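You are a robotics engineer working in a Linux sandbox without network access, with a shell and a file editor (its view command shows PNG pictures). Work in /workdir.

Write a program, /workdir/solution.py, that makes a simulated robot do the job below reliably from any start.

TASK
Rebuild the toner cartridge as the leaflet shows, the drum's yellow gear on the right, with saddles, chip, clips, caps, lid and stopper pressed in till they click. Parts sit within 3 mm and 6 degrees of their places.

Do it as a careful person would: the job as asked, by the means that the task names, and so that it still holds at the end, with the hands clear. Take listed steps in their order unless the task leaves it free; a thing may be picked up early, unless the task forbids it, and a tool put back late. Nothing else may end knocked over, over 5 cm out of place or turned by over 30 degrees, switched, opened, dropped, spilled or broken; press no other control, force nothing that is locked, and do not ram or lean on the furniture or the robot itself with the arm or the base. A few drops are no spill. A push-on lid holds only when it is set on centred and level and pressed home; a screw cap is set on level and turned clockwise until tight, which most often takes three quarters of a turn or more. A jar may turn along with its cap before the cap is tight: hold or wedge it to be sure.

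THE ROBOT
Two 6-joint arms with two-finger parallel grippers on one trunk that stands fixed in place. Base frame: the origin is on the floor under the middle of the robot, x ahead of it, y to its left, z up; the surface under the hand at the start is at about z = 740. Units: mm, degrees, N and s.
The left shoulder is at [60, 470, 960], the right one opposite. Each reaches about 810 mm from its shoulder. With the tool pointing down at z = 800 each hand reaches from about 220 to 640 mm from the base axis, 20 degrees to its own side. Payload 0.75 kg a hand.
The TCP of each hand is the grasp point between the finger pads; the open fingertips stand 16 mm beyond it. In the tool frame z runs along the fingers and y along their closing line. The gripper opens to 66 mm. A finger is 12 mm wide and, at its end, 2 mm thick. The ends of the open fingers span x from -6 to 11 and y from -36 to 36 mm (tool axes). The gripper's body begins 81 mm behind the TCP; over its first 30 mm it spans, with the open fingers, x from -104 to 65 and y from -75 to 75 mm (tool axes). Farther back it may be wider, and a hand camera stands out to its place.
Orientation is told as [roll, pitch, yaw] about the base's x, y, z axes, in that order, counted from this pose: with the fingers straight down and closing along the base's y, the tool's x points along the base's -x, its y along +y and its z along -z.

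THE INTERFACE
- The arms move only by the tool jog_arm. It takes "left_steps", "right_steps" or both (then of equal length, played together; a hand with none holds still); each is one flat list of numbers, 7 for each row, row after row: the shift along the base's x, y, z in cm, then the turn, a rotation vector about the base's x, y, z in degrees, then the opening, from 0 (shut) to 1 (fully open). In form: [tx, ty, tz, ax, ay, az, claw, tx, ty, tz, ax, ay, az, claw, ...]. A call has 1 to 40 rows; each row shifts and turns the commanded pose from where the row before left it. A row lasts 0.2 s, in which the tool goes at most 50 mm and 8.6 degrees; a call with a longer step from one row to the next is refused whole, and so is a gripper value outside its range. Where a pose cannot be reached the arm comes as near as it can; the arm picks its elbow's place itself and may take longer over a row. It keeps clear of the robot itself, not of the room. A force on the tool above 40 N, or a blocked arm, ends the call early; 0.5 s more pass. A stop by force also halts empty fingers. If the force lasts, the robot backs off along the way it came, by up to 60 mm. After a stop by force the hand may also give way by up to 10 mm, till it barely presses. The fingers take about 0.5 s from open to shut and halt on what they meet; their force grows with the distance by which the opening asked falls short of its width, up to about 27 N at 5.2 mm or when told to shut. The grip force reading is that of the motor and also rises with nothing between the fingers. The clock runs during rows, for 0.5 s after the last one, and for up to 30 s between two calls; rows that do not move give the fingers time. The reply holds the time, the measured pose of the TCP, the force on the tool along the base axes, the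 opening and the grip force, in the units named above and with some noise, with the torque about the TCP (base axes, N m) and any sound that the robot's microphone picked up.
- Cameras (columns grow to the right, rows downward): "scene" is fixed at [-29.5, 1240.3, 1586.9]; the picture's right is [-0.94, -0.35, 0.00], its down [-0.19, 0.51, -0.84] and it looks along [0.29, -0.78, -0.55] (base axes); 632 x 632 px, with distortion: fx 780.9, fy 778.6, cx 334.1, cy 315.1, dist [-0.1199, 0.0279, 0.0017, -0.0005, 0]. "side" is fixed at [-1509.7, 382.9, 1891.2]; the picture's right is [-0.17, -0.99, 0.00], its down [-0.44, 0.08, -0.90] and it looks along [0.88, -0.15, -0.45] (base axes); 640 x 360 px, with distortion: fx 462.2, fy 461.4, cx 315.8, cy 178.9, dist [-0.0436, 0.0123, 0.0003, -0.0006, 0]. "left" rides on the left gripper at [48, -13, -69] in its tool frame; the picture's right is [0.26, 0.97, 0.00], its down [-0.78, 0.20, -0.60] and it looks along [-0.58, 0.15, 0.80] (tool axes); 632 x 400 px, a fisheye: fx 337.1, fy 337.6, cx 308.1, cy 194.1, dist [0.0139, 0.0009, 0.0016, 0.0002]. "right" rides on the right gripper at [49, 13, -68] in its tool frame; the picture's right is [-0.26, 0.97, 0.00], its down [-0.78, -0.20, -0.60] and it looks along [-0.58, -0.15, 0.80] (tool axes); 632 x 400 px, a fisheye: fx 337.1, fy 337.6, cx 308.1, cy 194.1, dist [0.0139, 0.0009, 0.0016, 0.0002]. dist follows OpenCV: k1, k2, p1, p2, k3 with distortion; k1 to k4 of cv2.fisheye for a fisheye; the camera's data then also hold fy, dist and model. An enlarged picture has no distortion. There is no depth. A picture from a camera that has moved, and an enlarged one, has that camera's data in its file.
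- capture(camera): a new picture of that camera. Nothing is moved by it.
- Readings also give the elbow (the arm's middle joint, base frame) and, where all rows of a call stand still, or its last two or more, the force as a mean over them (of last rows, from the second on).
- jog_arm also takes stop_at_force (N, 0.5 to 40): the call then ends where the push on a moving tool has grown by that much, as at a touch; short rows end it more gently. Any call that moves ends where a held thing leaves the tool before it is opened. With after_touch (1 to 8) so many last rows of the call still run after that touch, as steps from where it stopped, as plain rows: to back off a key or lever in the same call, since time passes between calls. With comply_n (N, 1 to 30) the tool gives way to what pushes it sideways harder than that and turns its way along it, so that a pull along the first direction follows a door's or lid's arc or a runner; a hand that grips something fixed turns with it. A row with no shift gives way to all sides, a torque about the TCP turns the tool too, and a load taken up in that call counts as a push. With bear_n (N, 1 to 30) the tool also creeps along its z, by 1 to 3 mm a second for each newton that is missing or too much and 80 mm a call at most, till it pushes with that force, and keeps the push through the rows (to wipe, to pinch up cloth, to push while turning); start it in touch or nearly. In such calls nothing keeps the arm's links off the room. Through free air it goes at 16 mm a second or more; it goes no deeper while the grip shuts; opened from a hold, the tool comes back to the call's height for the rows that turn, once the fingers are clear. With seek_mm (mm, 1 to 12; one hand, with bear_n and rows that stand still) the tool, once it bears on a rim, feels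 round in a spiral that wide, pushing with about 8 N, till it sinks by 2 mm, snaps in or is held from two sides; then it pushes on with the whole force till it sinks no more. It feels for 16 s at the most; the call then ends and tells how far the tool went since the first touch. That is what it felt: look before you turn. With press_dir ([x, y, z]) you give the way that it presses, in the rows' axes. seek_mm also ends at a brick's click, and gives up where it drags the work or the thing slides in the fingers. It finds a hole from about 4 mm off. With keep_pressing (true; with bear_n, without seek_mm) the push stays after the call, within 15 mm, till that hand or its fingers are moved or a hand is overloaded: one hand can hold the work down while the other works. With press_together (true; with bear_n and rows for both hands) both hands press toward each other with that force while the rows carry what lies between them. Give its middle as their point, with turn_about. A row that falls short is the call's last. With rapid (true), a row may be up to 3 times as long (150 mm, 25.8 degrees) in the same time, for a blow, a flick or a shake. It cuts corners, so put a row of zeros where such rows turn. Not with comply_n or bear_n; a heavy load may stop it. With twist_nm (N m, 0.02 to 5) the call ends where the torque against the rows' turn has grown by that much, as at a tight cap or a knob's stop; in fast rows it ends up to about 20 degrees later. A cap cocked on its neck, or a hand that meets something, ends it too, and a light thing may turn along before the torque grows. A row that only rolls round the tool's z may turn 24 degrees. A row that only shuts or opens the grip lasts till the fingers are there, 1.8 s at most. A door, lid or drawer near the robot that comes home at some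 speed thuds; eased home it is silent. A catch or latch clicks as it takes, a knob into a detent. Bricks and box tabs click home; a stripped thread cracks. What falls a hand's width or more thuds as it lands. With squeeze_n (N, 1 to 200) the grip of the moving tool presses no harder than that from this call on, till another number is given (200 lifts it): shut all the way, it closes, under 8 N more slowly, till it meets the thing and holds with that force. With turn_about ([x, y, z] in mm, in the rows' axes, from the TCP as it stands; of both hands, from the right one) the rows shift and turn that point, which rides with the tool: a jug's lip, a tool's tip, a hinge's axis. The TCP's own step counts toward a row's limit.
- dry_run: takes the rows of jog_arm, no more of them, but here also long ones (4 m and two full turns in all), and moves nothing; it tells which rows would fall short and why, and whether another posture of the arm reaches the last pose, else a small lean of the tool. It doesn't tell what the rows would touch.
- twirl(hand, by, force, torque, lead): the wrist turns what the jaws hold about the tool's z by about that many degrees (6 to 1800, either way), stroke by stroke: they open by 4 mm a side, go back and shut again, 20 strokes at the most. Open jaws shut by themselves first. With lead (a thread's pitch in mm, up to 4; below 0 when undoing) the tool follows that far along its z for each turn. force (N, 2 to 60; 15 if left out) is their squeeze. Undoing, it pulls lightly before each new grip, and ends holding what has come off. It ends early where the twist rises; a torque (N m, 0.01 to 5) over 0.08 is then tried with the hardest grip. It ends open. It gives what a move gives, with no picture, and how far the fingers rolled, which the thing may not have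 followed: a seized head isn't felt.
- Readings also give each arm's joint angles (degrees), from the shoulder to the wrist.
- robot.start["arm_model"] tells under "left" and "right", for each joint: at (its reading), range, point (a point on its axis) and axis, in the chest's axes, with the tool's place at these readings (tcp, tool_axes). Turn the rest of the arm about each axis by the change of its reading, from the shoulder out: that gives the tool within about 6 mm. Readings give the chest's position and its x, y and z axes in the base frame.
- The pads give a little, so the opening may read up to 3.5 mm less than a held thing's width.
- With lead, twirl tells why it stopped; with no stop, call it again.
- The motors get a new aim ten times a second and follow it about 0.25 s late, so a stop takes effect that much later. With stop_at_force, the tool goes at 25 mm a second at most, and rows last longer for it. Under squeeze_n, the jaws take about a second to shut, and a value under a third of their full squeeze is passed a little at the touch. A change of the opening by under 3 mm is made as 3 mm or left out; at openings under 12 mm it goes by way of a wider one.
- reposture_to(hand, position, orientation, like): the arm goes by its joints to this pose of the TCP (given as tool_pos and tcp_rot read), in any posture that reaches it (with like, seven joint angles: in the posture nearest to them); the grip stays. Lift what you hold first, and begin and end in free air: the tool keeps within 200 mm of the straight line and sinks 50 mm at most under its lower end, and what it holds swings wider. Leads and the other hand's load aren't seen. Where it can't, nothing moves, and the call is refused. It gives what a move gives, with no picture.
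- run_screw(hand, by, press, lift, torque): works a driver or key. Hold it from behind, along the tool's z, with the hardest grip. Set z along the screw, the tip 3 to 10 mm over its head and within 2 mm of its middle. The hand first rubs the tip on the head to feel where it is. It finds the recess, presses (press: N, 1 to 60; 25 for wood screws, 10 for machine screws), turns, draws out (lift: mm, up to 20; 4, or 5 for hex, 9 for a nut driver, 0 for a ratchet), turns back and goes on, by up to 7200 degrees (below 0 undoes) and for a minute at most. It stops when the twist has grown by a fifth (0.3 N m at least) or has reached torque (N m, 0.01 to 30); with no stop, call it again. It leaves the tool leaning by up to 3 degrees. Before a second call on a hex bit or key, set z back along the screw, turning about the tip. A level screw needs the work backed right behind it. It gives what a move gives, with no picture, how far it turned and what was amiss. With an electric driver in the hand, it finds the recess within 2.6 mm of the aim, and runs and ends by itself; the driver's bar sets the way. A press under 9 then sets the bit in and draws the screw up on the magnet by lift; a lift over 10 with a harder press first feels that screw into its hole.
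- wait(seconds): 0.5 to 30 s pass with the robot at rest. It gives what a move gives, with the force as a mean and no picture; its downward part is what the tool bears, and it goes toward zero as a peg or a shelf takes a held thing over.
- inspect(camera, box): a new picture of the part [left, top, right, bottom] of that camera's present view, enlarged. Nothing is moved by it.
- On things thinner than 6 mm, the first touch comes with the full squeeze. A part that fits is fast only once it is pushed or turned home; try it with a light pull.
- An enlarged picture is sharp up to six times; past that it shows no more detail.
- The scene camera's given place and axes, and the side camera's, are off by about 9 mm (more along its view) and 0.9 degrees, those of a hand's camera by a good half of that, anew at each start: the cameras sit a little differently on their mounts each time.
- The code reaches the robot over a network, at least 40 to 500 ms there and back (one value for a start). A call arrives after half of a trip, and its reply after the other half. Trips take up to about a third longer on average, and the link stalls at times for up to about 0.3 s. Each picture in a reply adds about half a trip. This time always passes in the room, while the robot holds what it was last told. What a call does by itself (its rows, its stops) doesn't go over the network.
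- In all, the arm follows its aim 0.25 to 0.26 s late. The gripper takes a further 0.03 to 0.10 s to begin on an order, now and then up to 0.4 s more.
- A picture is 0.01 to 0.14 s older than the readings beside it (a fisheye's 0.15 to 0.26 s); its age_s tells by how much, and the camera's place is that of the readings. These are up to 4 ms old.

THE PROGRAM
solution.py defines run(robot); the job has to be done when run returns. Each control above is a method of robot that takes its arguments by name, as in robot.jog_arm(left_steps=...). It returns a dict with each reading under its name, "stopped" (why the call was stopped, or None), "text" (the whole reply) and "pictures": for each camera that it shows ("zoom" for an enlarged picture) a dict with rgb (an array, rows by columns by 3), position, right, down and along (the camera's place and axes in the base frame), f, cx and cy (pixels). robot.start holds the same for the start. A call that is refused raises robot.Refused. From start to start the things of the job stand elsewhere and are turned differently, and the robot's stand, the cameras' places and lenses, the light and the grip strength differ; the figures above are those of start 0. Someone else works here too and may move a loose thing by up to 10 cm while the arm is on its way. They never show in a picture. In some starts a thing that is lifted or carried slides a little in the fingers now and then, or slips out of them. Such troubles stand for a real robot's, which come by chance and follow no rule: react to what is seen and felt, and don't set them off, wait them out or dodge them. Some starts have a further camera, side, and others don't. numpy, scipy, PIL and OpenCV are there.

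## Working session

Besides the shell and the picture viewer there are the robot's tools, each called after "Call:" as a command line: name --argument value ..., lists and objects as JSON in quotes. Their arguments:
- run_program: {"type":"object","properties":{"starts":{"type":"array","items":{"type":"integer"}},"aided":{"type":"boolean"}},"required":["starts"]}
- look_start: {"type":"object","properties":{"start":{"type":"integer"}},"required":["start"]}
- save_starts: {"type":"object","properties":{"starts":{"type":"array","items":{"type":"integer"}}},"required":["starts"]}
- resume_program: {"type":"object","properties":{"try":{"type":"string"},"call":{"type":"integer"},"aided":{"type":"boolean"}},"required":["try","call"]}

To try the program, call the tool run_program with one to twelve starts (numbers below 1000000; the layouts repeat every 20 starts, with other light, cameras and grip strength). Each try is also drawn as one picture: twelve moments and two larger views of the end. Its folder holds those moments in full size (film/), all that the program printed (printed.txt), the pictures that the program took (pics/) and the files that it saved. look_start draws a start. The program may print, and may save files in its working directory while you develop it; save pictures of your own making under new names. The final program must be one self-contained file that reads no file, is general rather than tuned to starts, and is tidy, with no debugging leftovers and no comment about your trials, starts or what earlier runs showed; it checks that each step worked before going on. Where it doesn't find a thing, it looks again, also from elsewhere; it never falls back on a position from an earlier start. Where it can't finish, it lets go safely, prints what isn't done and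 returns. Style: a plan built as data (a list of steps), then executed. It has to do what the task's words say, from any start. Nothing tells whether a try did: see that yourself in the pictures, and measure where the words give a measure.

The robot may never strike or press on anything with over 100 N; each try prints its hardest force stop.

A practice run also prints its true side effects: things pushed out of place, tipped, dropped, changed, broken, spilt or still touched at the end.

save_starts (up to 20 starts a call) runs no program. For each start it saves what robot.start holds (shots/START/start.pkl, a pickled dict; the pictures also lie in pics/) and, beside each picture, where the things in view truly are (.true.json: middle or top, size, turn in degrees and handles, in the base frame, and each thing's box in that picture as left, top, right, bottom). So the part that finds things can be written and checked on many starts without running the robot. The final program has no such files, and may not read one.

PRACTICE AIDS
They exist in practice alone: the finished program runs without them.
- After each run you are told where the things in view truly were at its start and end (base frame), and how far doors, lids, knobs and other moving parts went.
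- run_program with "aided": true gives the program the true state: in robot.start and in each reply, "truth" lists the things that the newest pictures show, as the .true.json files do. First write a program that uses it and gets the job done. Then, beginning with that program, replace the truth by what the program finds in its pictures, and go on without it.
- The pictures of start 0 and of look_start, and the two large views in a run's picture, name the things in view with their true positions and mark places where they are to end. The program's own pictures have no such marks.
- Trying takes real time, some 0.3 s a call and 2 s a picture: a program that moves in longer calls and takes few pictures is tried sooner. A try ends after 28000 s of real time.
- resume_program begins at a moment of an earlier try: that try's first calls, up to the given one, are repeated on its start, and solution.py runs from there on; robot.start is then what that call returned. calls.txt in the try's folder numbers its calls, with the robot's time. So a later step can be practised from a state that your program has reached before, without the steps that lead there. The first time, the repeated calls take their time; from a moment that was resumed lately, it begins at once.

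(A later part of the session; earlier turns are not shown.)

View /workdir/dev/m.png

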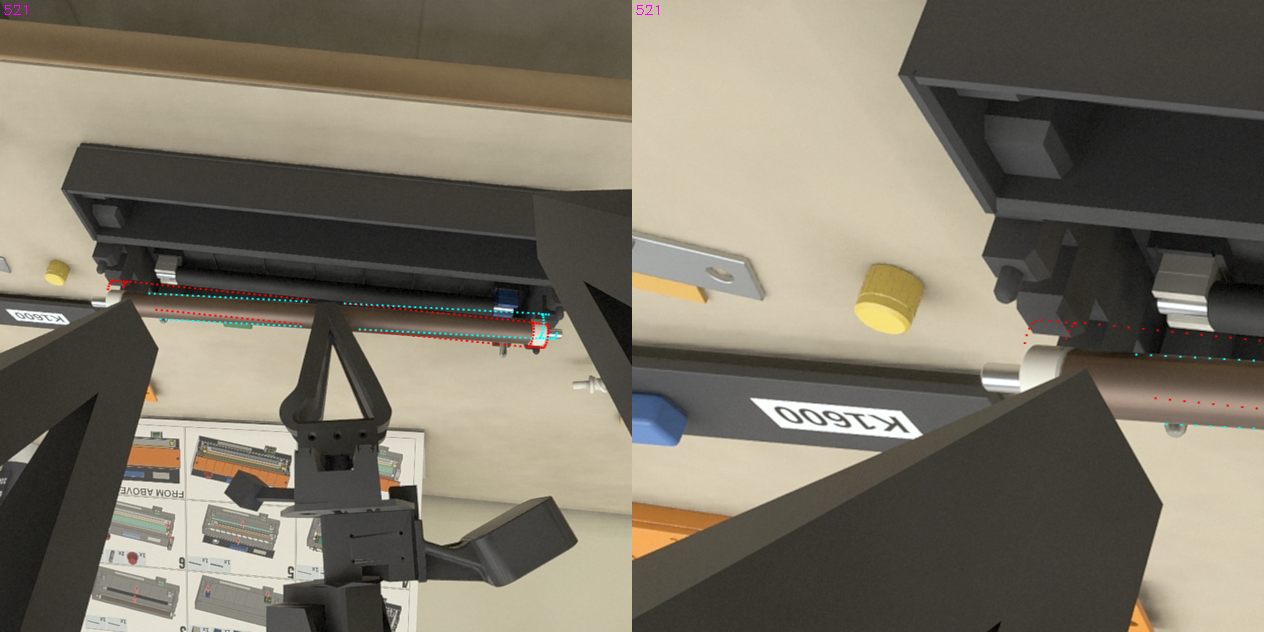

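```bash
cd /workdir; ls; ls dev dev/src; wc -l dev/src/*; cat dev/src/10_geometry* dev/src/20_solid* 
```

```text
dev
pics
runs
shots
solution.py
start0
dev:
a1.py
a2.py
a3.py
ba.pkl
ba.py
base.py
big.py
blob.py
build.sh
cal.py
devlog.py
ed.py
ffing.py
ffing0.py
ffing2.py
fhand.py
fing.pkl
fkin.py
fkin2.py
fkin3.py
fkin4.py
flong.py
frack.py
froll.py
fshell.py
fsmall.py
geo.py
kin.py
kin_012_start16.pkl
kin_012_start3.pkl
kin_012_start5.pkl
lib.py
m.png
m1.png
mem.txt
mk.sh
mont.py
mount.pkl
paints.pkl
paints.py
paints2.py
photo.py
pic.py
plansim.py
plot.py
ps1.txt
ps2.txt
psall.sh
r0.txt
r1.txt
rank.py
sh.sh
sheet.py
shell.pkl
show.sh
small.pkl
smoke.py
src
src_v1
src_v2
src_v3
src_v4
src_v5
t1.py
t10.py
t11.py
t2.py
t3.py
t4.py
t5.py
t6.py
t7.py
t8.py
t9.py
t_a.py
t_b.py
t_c.py
t_h.py
t_i.py
t_j.py
t_k.py
t_l.py
t_m.py
t_n.py
tr.sh
true16.py
v1.py
vd.py
wire.py
zm.py

dev/src:
10_geometry.py
20_solid.py
30_parts.py
40_arm.py
50_vision.py
60_rig.py
70_senses.py
75_planner.py
80_hands.py
90_plan.py
    60 dev/src/10_geometry.py
   142 dev/src/20_solid.py
   155 dev/src/30_parts.py
   205 dev/src/40_arm.py
   324 dev/src/50_vision.py
   152 dev/src/60_rig.py
   298 dev/src/70_senses.py
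   178 dev/src/75_planner.py
   349 dev/src/80_hands.py
    59 dev/src/90_plan.py
  1922 total
import re
from collections import namedtuple
from functools import cache, cached_property, partial
from itertools import product

import cv2
import numpy as np
from scipy.linalg import block_diag
from scipy.optimize import least_squares
from scipy.spatial.transform import Rotation

TABLE = 740.0
X, Y, Z = np.eye(3)


class Trouble(Exception):
    """A step did not work out; it may be tried again."""


# ---------------------------------------------------------------- poses (4 x 4, mm and degrees)

def unit(v):
    return v / np.maximum(np.linalg.norm(v, axis=-1, keepdims=True), 1e-12)


def shift(*v):
    T = np.eye(4)
    T[:3, 3] = np.ravel(v)
    return T


def turn(vector):
    T = np.eye(4)
    T[:3, :3] = cv2.Rodrigues(np.radians(np.asarray(vector, float)))[0]
    return T


def inv(T):
    return np.linalg.inv(T)


def apply(T, points):
    return np.asarray(points, float) @ T[:3, :3].T + T[:3, 3]


def nudge(T, step):
    """T shifted by step[:3] and turned about its own origin by step[3:], along the outer axes."""
    moved = turn(step[3:]) @ T
    moved[:3, 3] = T[:3, 3] + step[:3]
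    return moved


def step_between(A, B):
    """The step that nudges A onto B."""
    return np.r_[B[:3, 3] - A[:3, 3], Rotation.from_matrix(B[:3, :3] @ A[:3, :3].T).as_rotvec(degrees=True)]


def heading(v):
    return np.degrees(np.arctan2(v[1], v[0]))

# ---------------------------------------------------------------- solids made of convex pieces

# A piece spans two rings of corners. Of a round one only the outline shows; a shiny one shows no true edges.
Piece = namedtuple('Piece', 'a b paint round shiny', defaults=(None, False, False))


def prism(axis, low, high, outline, paint=None):
    outline = np.array(outline, float)
    return Piece(np.insert(outline, axis, low, 1), np.insert(outline, axis, high, 1), paint)


def rectangle(x0, x1, y0, y1, z):
    return np.array([(x0, y0, z), (x1, y0, z), (x1, y1, z), (x0, y1, z)], float)


def box(x0, x1, y0, y1, z0, z1, paint=None):
    return Piece(rectangle(x0, x1, y0, y1, z0), rectangle(x0, x1, y0, y1, z1), paint)


def rod(axis, low, high, radius, paint=None, at=(0, 0), taper=0.0, shiny=False):
    count = 12 if radius < 5 else 24
    angles = np.arange(count) * 2 * np.pi / count
    ring = np.c_[np.cos(angles), np.sin(angles)]
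    return Piece(np.insert(at + ring * radius, axis, low, 1), np.insert(at + ring * (radius - taper), axis, high, 1),
                 paint, True, shiny)


def mirrored(pieces, axis=0):
    flip = 1 - 2 * np.eye(3)[axis]
    return pieces + [p._replace(a=p.a * flip, b=p.b * flip) for p in pieces]


def spaced(length, pitch):
    count = max(1, round(length / pitch))
    return (np.arange(count) + 0.5) / count


def faces_of(piece):
    """The corner lists of a piece's sides, then of its two ends."""
    a, b = piece.a, piece.b
    return [np.array([a[i - 1], a[i], b[i], b[i - 1]]) for i in range(len(a))] + [a, b]


class Solid:
    """A union of pieces, with sample points on its edges (rim) and on its faces (skin)."""

    def __init__(self, pieces, pitch):
        self.pieces = pieces
        self.corners = np.concatenate([np.r_[p.a, p.b] for p in pieces])
        self.low, self.high = self.corners.min(0), self.corners.max(0)
        self.middle, self.radius = (self.low + self.high) / 2, np.linalg.norm(self.high - self.low) / 2
        planes = [[self.plane(face, p) for face in faces_of(p)] for p in pieces]
        self.first = np.cumsum([0] + [len(group) for group in planes[:-1]])
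        self.planes = np.concatenate(planes).astype('f4')
        self.sample_edges(planes, pitch)
        self.sample_faces(planes, 2.5 * pitch)
        self.probes = np.r_[self.corners, self.rim[::2], self.skin]

    @staticmethod
    def plane(face, piece):
        normal = unit(np.cross(face, np.roll(face, -1, 0)).sum(0))
        normal *= np.sign((face.mean(0) - np.r_[piece.a, piece.b].mean(0)) @ normal)
        return np.r_[normal, normal @ face.mean(0)]

    def sample_edges(self, planes, pitch):
        rows = []
        for p, group in zip(self.pieces, planes):
            n = len(p.a)
            for i in range(n):
                for u, v, other, soft in ((p.a[i - 1], p.a[i], n, False), (p.b[i - 1], p.b[i], n + 1, False),
                                          (p.a[i], p.b[i], (i + 1) % n, p.round)):
                    length = np.linalg.norm(v - u)
                    if length > 0.3 and not p.shiny:
                        same = np.r_[(v - u) / length, group[i][:3], group[other][:3], soft]
                        rows += [np.r_[u + (v - u) * s, same] for s in spaced(length, pitch * np.clip(length / 40, 1, 2))]
        rows = np.array(rows)
        at, along, one, two, soft = *np.split(rows[:, :12], 4, 1), rows[:, 12] > 0
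        filled = sum((self.depth(at + 0.08 * (np.cos(t) * one + np.sin(t) * np.cross(along, one))) < 0).astype(int)
                     for t in (np.arange(24) + 0.5) * np.pi / 12)
        keep = np.where(soft, self.depth(at + 0.1 * unit(one + two)) > 0, (filled != 12) & (filled < 23))
        self.rim, self.along, self.sides, self.soft = at[keep], along[keep], (one[keep], two[keep]), soft[keep]

    def sample_faces(self, planes, pitch):
        rows, paints = [], []
        for p, group in zip(self.pieces, planes):
            for face, plane in zip(faces_of(p), group):
                if len(face) == 4:
                    u, v = face[1] - face[0], face[2] - face[3]
                    points = [(face[0] + u * s) * (1 - t) + (face[3] + v * s) * t
                              for s in spaced(np.linalg.norm(u), pitch)
                              for t in spaced(np.linalg.norm(face[3] - face[0]), pitch)]
                else:
                    centre = face.mean(0)
                    points = [centre + (corner - centre) * s for corner in face[::2]
                              for s in spaced(np.linalg.norm(corner - centre), pitch)]
                rows += [np.r_[point, plane[:3]] for point in points]
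                paints += [p.paint] * len(points)
        rows = np.array(rows)
        keep = self.depth(rows[:, :3] + 0.05 * rows[:, 3:]) > 0
        self.skin, self.normals, self.paints = rows[keep, :3], rows[keep, 3:], np.array(paints)[keep]

    def depth(self, points):
        """Roughly how far outside the points are; negative inside."""
        return np.maximum.reduceat(points.astype('f4') @ self.planes[:, :3].T - self.planes[:, 3], self.first, 1).min(1)

    def hides(self, eye, points, grow=-0.04):
        room = (self.planes[:, 3] + grow - self.planes[:, :3] @ eye).astype('f4')
        rate = (points - eye).astype('f4') @ self.planes[:, :3].T
        ahead = rate > -1e-6
        cross = room / np.where(np.abs(rate) < 1e-6, 1e-6, rate)
        enter = np.maximum.reduceat(np.where(ahead, 0, cross), self.first, 1)
        leave = np.minimum.reduceat(np.where(ahead, cross, 1), self.first, 1)
        return (enter < np.minimum(leave, 1)).any(1)

    def outline(self, eye, most):
        """Points of the edges that show from the eye, and the edges' directions there."""
        one, two = (((eye - self.rim) * side).sum(1) > 0 for side in self.sides)
        shown = thinned(np.flatnonzero(np.where(self.soft, one != two, one | two)), 2 * most)
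        shown = shown[~self.hides(eye, self.rim[shown])]
        return self.rim[shown], self.along[shown]


def thinned(items, most):
    return items[np.linspace(0, len(items) - 1, min(len(items), most)).astype(int)]


# A solid at a pose, and how many millimetres others must keep away from it.
Body = namedtuple('Body', 'solid pose margin', defaults=(0.0,))


def touches(movers, obstacles, margin=0.0):
    for mover in movers:
        centre = apply(mover.pose, mover.solid.middle)
        for solid, pose, own_margin in obstacles:
            near, back = margin + mover.margin + own_margin, inv(pose)
            spot = apply(back, centre)
            if np.linalg.norm(spot - np.clip(spot, solid.low, solid.high)) < mover.solid.radius + near:
                points = apply(back @ mover.pose, mover.solid.probes)
                points = points[((points > solid.low - near) & (points < solid.high + near)).all(1)]
                if len(points) and solid.depth(points).min() < near:
                    return True
    return False
```

```bash
cd /workdir; cat dev/src/30_parts* dev/src/40_arm*
```

```text
# ---------------------------------------------------------------- the things of the job
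# Each is drawn as it sits in the cartridge: x to the right, y from the front to the back, z up.

def shell_pieces():
    def tower(x0, x1, y0, y1, front, back, knee, top):
        return prism(0, x0, x1, [(y0, 4), (y1, 4), (y1, knee), (y1 - back, top), (y0 + front, top), (y0, knee)])

    def pocket(x, y, half_x, half_y, wall, top):
        def section(middle, half, k):
            return [(middle + k * (half + out), z) for out, z in ((0, 4), (wall, 4), (wall, top), (1, top), (0, top - 1.6))]
        return ([prism(1, y - half_y - wall, y + half_y + wall, section(x, half_x, k)) for k in (-1, 1)]
                + [prism(0, x - half_x, x + half_x, section(y, half_y, k)) for k in (-1, 1)])

    end = [box(122, 132, -58.1, -37, 4, 21.8), tower(122, 132, -37, -21.3, 0, 2, 37, 40),
           box(122, 132, -21.3, -12.5, 4, 28), tower(122, 132, -12.5, 0.75, 2, 2, 37, 40),
           box(122, 132, 0.75, 7.55, 4, 24), tower(122, 132, 7.55, 16.7, 2, 0, 37, 40),
           box(122, 132, 16.7, 20.1, 4, 30), box(129, 132, 20.1, 58.3, 4, 32),
           tower(117.4, 129, 22.1, 35.85, 0, 2.5, 20, 24), box(117.4, 129, 35.85, 42.6, 4, 13),
           tower(117.4, 129, 42.6, 55.25, 2.5, 0, 20, 24), box(105.85, 118.2, -54.7, -42.3, 4, 29.8),
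           rod(2, 29.8, 41, 2.1, at=(112, -48.5), shiny=True), *pocket(108, -27.95, 6.25, 7.25, 2.6, 9)]
    end += [rod(2, 40, 47, 2.3, at=(127.5, y), taper=0.9) for y in (-28.9, 12.2)]
    end += [box(x - 0.5, x + 0.5, -58.1, 20.1, 4, 5) for x in (16.1, 48.3, 80.5)]
    rest = [box(-132, 132, -60.8, 58.3, 0.4, 4), box(-132, 132, -60.8, -58.1, 4, 21.8), box(-129, 129, 20.1, 22.1, 4, 32),
            box(-129, 129, 55.25, 58.3, 4, 32), box(-85.9, -53.8, -77.1, -60.8, 0.4, 4),
            *pocket(-69.85, -69.05, 10.3, 4.3, 3, 12)]
    return [p._replace(paint='black') for p in mirrored(end) + rest]


def saddle_pieces(paint):
    prong = prism(0, -6, 6, [(3.4, 9.5), (7, 9.5), (7, 15), (4.85, 15), (3.4, 12.9)], paint)
    return [box(-6, 6, -7, 7, 0, 9.5, paint), *mirrored([prong], 1)]


SHAPES = {
    'shell': shell_pieces(),
    'rack': [box(-85, 85, -104, 104, 0, 4, 'wood'), *mirrored([box(63, 77, -100, 100, 4, 20)._replace(shiny=True)])],
    'white saddle': saddle_pieces('white'),
    'blue saddle': saddle_pieces('blue'),
    'chip': [box(-10, 10, -3.9, 3.9, 0, 22, 'green'), *mirrored(mirrored([box(1.5, 7.6, -4.05, -3.9, 11, 19.1)]), 1)],
    'charge roller': [rod(0, -100.7, 100.7, 6, 'black'), rod(0, -114, 114, 3, shiny=True)],
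    'developer roller': [rod(0, -113, 113, 7, 'brown'), *mirrored([rod(0, 113, 121.2, 6.7, 'white')]),
                         rod(0, -131, 131, 3, shiny=True)],
    'drum': [rod(0, -113, 113, 12, 'teal'), rod(0, 113, 121.2, 11.6, 'yellow'), rod(0, -121.2, -113, 12, 'black'),
             rod(0, -131, 131, 4, shiny=True)],
    'auger': [rod(0, -112.5, 112.5, 4.6, 'white'), *mirrored([rod(0, 112.5, 115.5, 6.3, 'white')]),
              rod(0, -127, 127, 2.9, 'white')],
    'lid': [box(-128.6, 128.6, -16.2, 16.2, 0, 5, 'black'), box(-132, 132, -19, 19, 5, 9, 'black'),
            box(-32, 32, -7, 7, 9, 21, 'blue'), box(-102, -58, -8, 8, 9, 9.1, 'white'),
            rod(2, 9, 9.1, 12.5, at=(85, 0)), rod(2, 9.1, 9.2, 7.3, at=(85, 0))],
    'wiper': [box(-120, 120, -9, 9, 0, 2, 'steel'), box(-94.7, 94.7, -9, -7.4, 2, 12), box(-104, 104, 9, 17.8, 0, 1.9, 'amber'),
              *mirrored([rod(2, 2, 2.1, 3.2, at=(112, 0))])],
    'stopper': [rod(2, 0, 6, 7, 'red'), rod(2, 6, 8.5, 11, 'red'), rod(2, 8.5, 20, 8, 'red'), rod(2, 20, 21, 8, 'red', taper=1)],
    'cap': [box(-6, 6, -26, 26, 0, 7.8, 'grey'), box(-5.7, 5.7, -25.7, 25.7, 7.8, 11.6, 'grey'),
            rod(2, 11.6, 18.5, 2.4, 'grey'), rod(2, 18.5, 20, 2.4, 'grey', taper=0.9),
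            *mirrored([rod(2, -0.1, 0, 2.9, at=(0, 20.6))], 1)],
    'clip': [rod(2, 0, 9, 6.55, 'yellow'), rod(2, 9, 12, 6.45, 'yellow'), rod(2, 12, 13, 6.45, 'yellow', taper=1),
             rod(2, -0.1, 0, 2.8)],
    'cover': [box(-134, 134, -24, 24, 7, 9.5, 'orange'), *mirrored([box(-116, 116, 22, 24, 0, 7, 'orange')], 1),
              *mirrored([rod(2, 9.5, 9.6, 3.2, at=(127.5, 0))])],
}
RACK = 16.0


def upright(up):
    """The turn that brings a direction to the vertical."""
    up = unit(np.array(up, float))
    axis = np.cross(up, Z) if abs(up[2]) < 1 else X
    return turn(unit(axis) * np.degrees(np.arccos(up[2])))


def about(axis, step, through=(0, 0, 0)):
    return np.array([shift(through) @ turn(axis * a) @ shift(-np.array(through)) for a in np.arange(0, 360, step)])


class Kind:
    """What is known of a kind of thing.

    ups: the directions that may point up where it lies, the likeliest first
    same: the turns that leave it as it was
    grips: where the fingers may meet it: (middle, closing direction, width)
    """

    def __init__(self, name, ups, same, grips, rolls=False):
        self.name, self.same, self.grips, self.rolls = name, same, grips, rolls
        self.long = max(np.ptp(np.r_[p.a, p.b], axis=0).max() for p in SHAPES[name]) > 100
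        self.solid = Solid(SHAPES[name], 1.5 if self.long else 0.6)
        self.rests = [self.lying(upright(up)) for up in ups]
        self.rests += [shift(Z * RACK) @ self.rests[0]] if rolls else []

    def turnings(self, rest, step):
        """The rest turned about the vertical in such steps, without those that look alike."""
        alike = np.sum(self.same[:, :3, :3] @ rest[2, :3] @ rest[2, :3] > 0.999)
        return about(Z, step)[:max(1, round(360 / step / alike))] @ rest

    def alike(self, a, b):
        """Whether two poses are turned the same way, as far as it matters."""
        return np.trace((inv(a) @ b @ self.same)[:, :3, :3], axis1=1, axis2=2).max() > 2.8

    def lying(self, R):
        """The pose, so turned, on the table with its middle over the origin."""
        middle = apply(R, self.solid.middle)
        return shift(-middle[0], -middle[1], TABLE - round(apply(R, self.solid.corners)[:, 2].min() * 2 - 0.4) / 2) @ R


def along(reach, y, z, width):
    return [((x, y, z), Y, width) for x in (0, -reach / 3, reach / 3, -2 * reach / 3, 2 * reach / 3, -reach, reach)]


def roller(name, width, reach, ends_alike=True):
    same = np.concatenate([about(X, 10) @ end for end in (TWICE if ends_alike else ONCE)])
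    return Kind(name, [Z], same, along(reach, 0, 0, width), rolls=True)


ONCE, TWICE, ROUND = about(Z, 360), about(Z, 180), about(Z, 15)
KINDS = {kind.name: kind for kind in [
    Kind('shell', [Z], ONCE, along(60, -59.4, 15, 2.7) + along(60, 56.8, 25, 3) + [((x, -6, 33), X, 10) for x in (-127, 127)]),
    Kind('rack', [Z], TWICE, []),
    *[Kind(name, [X, Z, Y, -Z], TWICE, [((2, 0, 11.5), Y, 14), ((0, 0, 9), Y, 14), ((0, 0, 6), X, 12)])
      for name in ('white saddle', 'blue saddle')],
    Kind('chip', [-Y, Z, X, -Z], TWICE, [((0, -1, 16), X, 20), ((0, -1, 6), X, 20), ((0, 0, 11), X, 20), ((0, 0, 13), Y, 8)]),
    roller('charge roller', 12, 51), roller('developer roller', 14, 51), roller('drum', 24, 51, False), roller('auger', 14, 90),
    Kind('lid', [Z], ONCE, along(21, 0, 17.5, 14) + along(90, 0, 7.5, 38)),
    Kind('wiper', [Z], ONCE, along(75, -8.2, 9.5, 1.6)),
    Kind('stopper', [Z, (1, 0, -0.25), -Z], ROUND, [((0, 0, 16), Y, 16)]),
    Kind('cap', [X, Z, Y, (0.8, 0, -0.6)], TWICE, [((0, 0, 7), Y, 52), ((0, 0, 7), X, 12)]),
    Kind('clip', [Z, X, -Z], ROUND, [((0, 0, 7), Y, 13)]),
    Kind('cover', [Z], TWICE, along(96, 0, 8, 48)),
]}


class Part:
    """A thing of the job: where it belongs in the shell's frame, and where it was last seen.

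    entry: how high above its seat it first meets what guides it there
    push: the most force in N with which it is pressed till it clicks; none for a part that is only laid in
    drop: how high above its seat it is let go, since the fingers have no room lower down
    button: where on it the fingertips may press, if not on the middle of its top
    """

    def __init__(self, kind, seat=(0, 0, 0), entry=0.0, push=0, drop=0.0, button=None):
        self.kind, self.seat, self.entry, self.push, self.drop = KINDS[kind], shift(seat), entry, push, drop
        self.name, self.solid = kind, self.kind.solid
        self.button = shift(button or Z * self.solid.high[2])
        self.ends = np.array([self.solid.middle + X * k * self.solid.high[0] * self.kind.long for k in (-1, 1)])
        self.pose = None
        self.sure = self.fitted = False
        self.failed = []

    @property
    def middle(self):
        return apply(self.pose, self.solid.middle)

    @property
    def body(self):
        return Body(self.solid, self.pose)

# ---------------------------------------------------------------- the arms

UPPER_ARM, FOREARM, HAND = np.hypot(300, 60), 300.0, 199.75
CRANK = np.degrees(np.arctan2(60, 300))
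LOWEST = np.array([-120, -95, 30, -150, 15, -165])
HIGHEST = np.array([120, 66, 170, 150, 118, 165])
SAG = np.array([0, -1.5, -0.3, 0, -0.15, 0])
STICTION = np.array([0.22, 0.68, 0.28, 0.08, 0.05, 0.2])
STIFFNESS = np.array([43, 265, 227, 78, 37, 10.4])
FULL_GAP = 66.0
STILL = [np.zeros(6)]

FINGER = Solid([Piece(rectangle(-1.8, 7.8, 0, 1.6, 16),
                      np.array([(-16.5, 3.5, -28), (23, 3.5, -28), (17.5, 19, -28), (-11.5, 19, -28)])),
                Piece(rectangle(-16.5, 23, 3.5, 19, -28), rectangle(-24, 24, 4, 22, -45)),
                box(-18, 24, 2, 20, -68, -45)], 1.5)
PALM = Solid([box(-18, 24, -74, 74, -98, -68), box(42, 65, -25, 25, -95, -70), box(-28, 28, -28, 28, -200, -98),
              prism(1, -22, 22, [(-98.5, -95.7), (-60.5, -113.5), (-20, -110), (-20, -134), (-70, -134), (-108, -116.5)])], 4)
UPPER_LINK = Solid([box(-45, 45, -45, 45, 60, UPPER_ARM + 35)], 10)
FORE_LINK = Solid([box(-30, FOREARM + 30, -35, 35, -30, 30)], 10)


class FingerEdges:
    """The edges of both fingers that show in the hand's own camera."""
    CORNERS = np.array([(15.7, 16.1, -20.2), (7.9, 1.58, 16.2), (7.8, 0.18, 15.95), (-1.65, -0.08, 15.2), (-13.5, 3.1, -19.8)])
    middle, radius = np.array([3, 0, 8.0]), 10.0

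    def __init__(self, gap):
        rows = np.array([np.r_[a + (b - a) * s + Y * gap / 2, unit(b - a)] for a, b in zip(self.CORNERS, self.CORNERS[1:])
                         for s in spaced(np.linalg.norm(b - a), 0.5)])
        self.rows = np.r_[rows, rows * [1, -1, 1, 1, -1, 1]]

    def outline(self, eye, most):
        return np.split(thinned(self.rows, most), 2, 1)


def fingers(tool, gap, margin=0.0):
    return [Body(FINGER, tool @ np.diag([1, k, 1, 1]) @ shift(Y * gap / 2), margin) for k in (1, -1)]


def clicks_in(reply):
    """A catch snaps as it takes and pops as it lets go."""
    return re.findall(r'\b(?:snap|pop)\b', reply['text'])


class Arm:
    """One arm. Joint angles are true ones (readings plus offset) unless they are named otherwise."""

    def __init__(self, robot, hand, sounds):
        self.robot, self.hand, self.sounds = robot, hand, sounds
        self.side = 1.0 if hand == 'right' else -1.0
        self.shoulder = np.array([60, -470 * self.side, 960.0])
        self.mount = self.seen_mount = shift(47.8, 12.67 * self.side, -69.45) @ turn(Z * (90 + 14.9 * self.side)) @ turn(X * -36.67)
        self.offset = np.zeros(6)
        self.opening = FULL_GAP
        self.lens = robot.start['pictures'][hand]
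        self.twin = self.held = self.grasp = None
        self.note(robot.start)
        self.aim = self.angles

    def note(self, reply):
        tool = np.eye(4)
        tool[:3, :3] = Rotation.from_euler('xyz', reply[self.hand + '_tcp_rot'], degrees=True).as_matrix() * [-1, 1, -1]
        tool[:3, 3] = reply[self.hand + '_tool_pos']
        self.reading = self.solve(tool)
        self.gap = reply[self.hand + '_finger_gap']
        self.reply = reply

    @property
    def angles(self):
        return self.reading + self.offset

    @property
    def tool(self):
        return self.forward(self.angles)

    def frames(self, q):
        """The poses of the upper arm at the shoulder, the forearm at the elbow, the wrist and the tool."""
        upper = shift(self.shoulder) @ turn(Z * self.side * q[0]) @ turn(Y * (q[1] + CRANK))
        fore = upper @ shift(0, 0, UPPER_ARM) @ turn(Y * (q[2] - CRANK - 90))
        wrist = fore @ shift(FOREARM, 0, 0) @ turn(X * self.side * q[3]) @ turn(Y * q[4]) @ turn(X * self.side * q[5])
        return upper, fore, wrist, wrist @ shift(HAND, 0, 0) @ turn(Y * 90)

    def forward(self, q):
        return self.frames(q)[3]

    def bodies(self, q, gap):
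        upper, fore, _, tool = self.frames(q)
        return fingers(tool, gap) + [Body(PALM, tool, 4), Body(FORE_LINK, fore, 10), Body(UPPER_LINK, upper, 10)]

    def load(self, q):
        """The body of what the hand holds, in a list."""
        return [Body(self.held.solid, self.forward(q) @ inv(self.grasp))] if self.held else []

    def lowest(self, q):
        return min(apply(pose, solid.corners)[:, 2].min() for solid, pose, _ in self.bodies(q, self.gap) + self.load(q))

    def solve(self, T):
        """Joint angles for one tool pose or a stack of them; the elbow is straight where it is too far."""
        x, z = T[..., :3, 0], T[..., :3, 2]
        w = T[..., :3, 3] - HAND * z - self.shoulder
        d = np.minimum(np.linalg.norm(w, axis=-1), UPPER_ARM + FOREARM - 1e-6)
        swing = np.arctan2(w[..., 1], w[..., 0])
        inner = np.arccos(np.clip((UPPER_ARM ** 2 + d * d - FOREARM ** 2) / (2 * UPPER_ARM * d), -1, 1))
        lift = np.arctan2(np.hypot(w[..., 0], w[..., 1]), w[..., 2]) - inner
        bend = np.arccos(np.clip((d * d - UPPER_ARM ** 2 - FOREARM ** 2) / (2 * UPPER_ARM * FOREARM), -1, 1))
        fore = np.stack([np.sin(lift + bend) * np.cos(swing), np.sin(lift + bend) * np.sin(swing),
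                         np.cos(lift + bend)], -1)
        across = np.stack([-np.sin(swing), np.cos(swing), 0 * swing], -1)
        roll = np.arctan2((z * across).sum(-1), -(z * np.cross(fore, across)).sum(-1))
        pitch = np.arccos(np.clip((z * fore).sum(-1), -1, 1))
        spin = np.arctan2((fore * np.cross(z, x)).sum(-1), -(fore * x).sum(-1))
        q = np.degrees(np.stack([swing, lift, bend, roll, pitch, spin], -1))
        return q * [self.side, 1, 1, self.side, 1, self.side] + [0, -CRANK, CRANK, 0, 0, 0]

    def strain(self, T):
        """How awkward tool poses are for this arm; infinite where they cannot be reached."""
        q = self.solve(T)
        room = np.minimum(q - LOWEST, HIGHEST - q)
        cost = (np.maximum(1 - room / [20, 10, 30, 40, 20, 20], 0) ** 2).sum(-1) + (q[..., 3] / 120) ** 2
        return np.where(room.min(-1) >= 0, cost, np.inf)

    def jacobian(self, point):
        """The step of a point that rides with the tool for a degree of each joint, as columns."""
        local = inv(self.tool) @ shift(point)
        return np.array([step_between(shift(point), self.forward(self.angles + 0.01 * e) @ local) for e in np.eye(6)]).T * 100

    def yielding(self, point, force):
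        """How far each joint's command must lie beyond it for that point to push with that force."""
        return np.degrees(np.degrees(force @ self.jacobian(point)[:3] / 1000) / STIFFNESS)

    def line(self, start, goal, pace=12.0):
        """Joint angles along a straight line that starts and ends gently; pace in mm a row."""
        step = step_between(start, goal)
        length = max(np.linalg.norm(step[:3]), np.linalg.norm(step[3:]) * 5)
        return [self.solve(nudge(start, step * s)) for s in eased(length / pace)]

    def sweep(self, start, goal, pace=30.0):
        """Joint angles that change evenly, starting and ending gently."""
        d = np.abs(goal - start)
        length = max(10 * np.hypot(d[0], d[1] + d[2] / 2) + 4 * (d[3] + d[4]), 5 * np.hypot(d[1:5].sum(), d[0] + d[5]))
        return [start + (goal - start) * s for s in eased(length / pace)]

    def follow(self, path, hold=False, trust=1.0):
        """Play joint angles. Each joint is led by as much as it sticks, and let go of at the end unless it is to hold.
        By what the joints then miss their goal, with so much trust, their commands were off."""
        at, way, aims = self.angles, np.zeros(6), []
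        for q in path:
            moving = np.abs(q - at) > 0.03
            at, way = np.where(moving, q, at), np.where(moving, np.sign(q - at), way)
            aims.append(at + way * STICTION)
        self.command(aims + [aims[-1]] * 2 + ([] if hold else [aims[-1], at]))
        self.aim = self.aim + trust * (self.angles - at)

    def advance(self, step):
        """Go on by a step the way that the joints already pull. Only rows that do not turn are followed finely."""
        change = self.solve(shift(step) @ self.tool) - self.angles
        count = max(1, round(np.linalg.norm(step) / 2))
        self.command([self.aim + change * k / count for k in range(1, count + 1)] + [self.aim + change] * 2, turning=False)

    def approach(self, goal, way, points, within):
        """Come up to a goal along a way, again and again till the points, given in the tool's frame, are on course."""
        start = shift(-way * 7) @ goal
        for attempt in range(12):
            self.follow(self.line(self.tool, start, 6) + self.line(start, goal, 3), hold=True, trust=0.6 if attempt else 1.0)
            miss = np.linalg.norm(np.cross(apply(self.tool, points) - apply(goal, points), way), axis=1).max()
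            if miss < within * (1 + attempt / 10):
                break
        LOG('    approach', attempt + 1, miss)

    def relax(self):
        self.command([self.angles] * 2)

    def grip(self, opening):
        self.opening = opening
        self.play(STILL * 3)

    def command(self, aims, turning=True):
        """Take the joints' commands through these angles."""
        poses = [self.forward(q - self.offset + SAG) for q in [self.aim, *aims]]
        rows, self.aim = [], aims[-1]
        for a, b in zip(poses, poses[1:]):
            step = step_between(a, b) * np.repeat([1, turning], 3)
            count = int(max(np.linalg.norm(step[:3]) / 48, np.linalg.norm(step[3:]) / 8.3)) + 1
            rows += [step / count] * count
        self.play(rows)

    def play(self, rows):
        """Send rows (mm and degrees)."""
        claw = float(np.clip(self.opening / FULL_GAP, 0, 1))
        for k in range(0, len(rows), 40):
            flat = [float(v) for row in rows[k:k + 40] for v in (*row[:3] / 10, *row[3:], claw)]
            self.note(self.robot.jog_arm(**{self.hand + '_steps': flat}))
            self.twin.note(self.reply)
            self.sounds += clicks_in(self.reply)
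            if self.reply['stopped']:
                self.aim = self.angles
                raise Trouble('the %s arm was stopped: %s' % (self.hand, self.reply['stopped']))


def eased(rows):
    count = int(rows * 1.5) + 2
    return (1 - np.cos(np.pi * np.arange(1, count + 1) / count)) / 2
```

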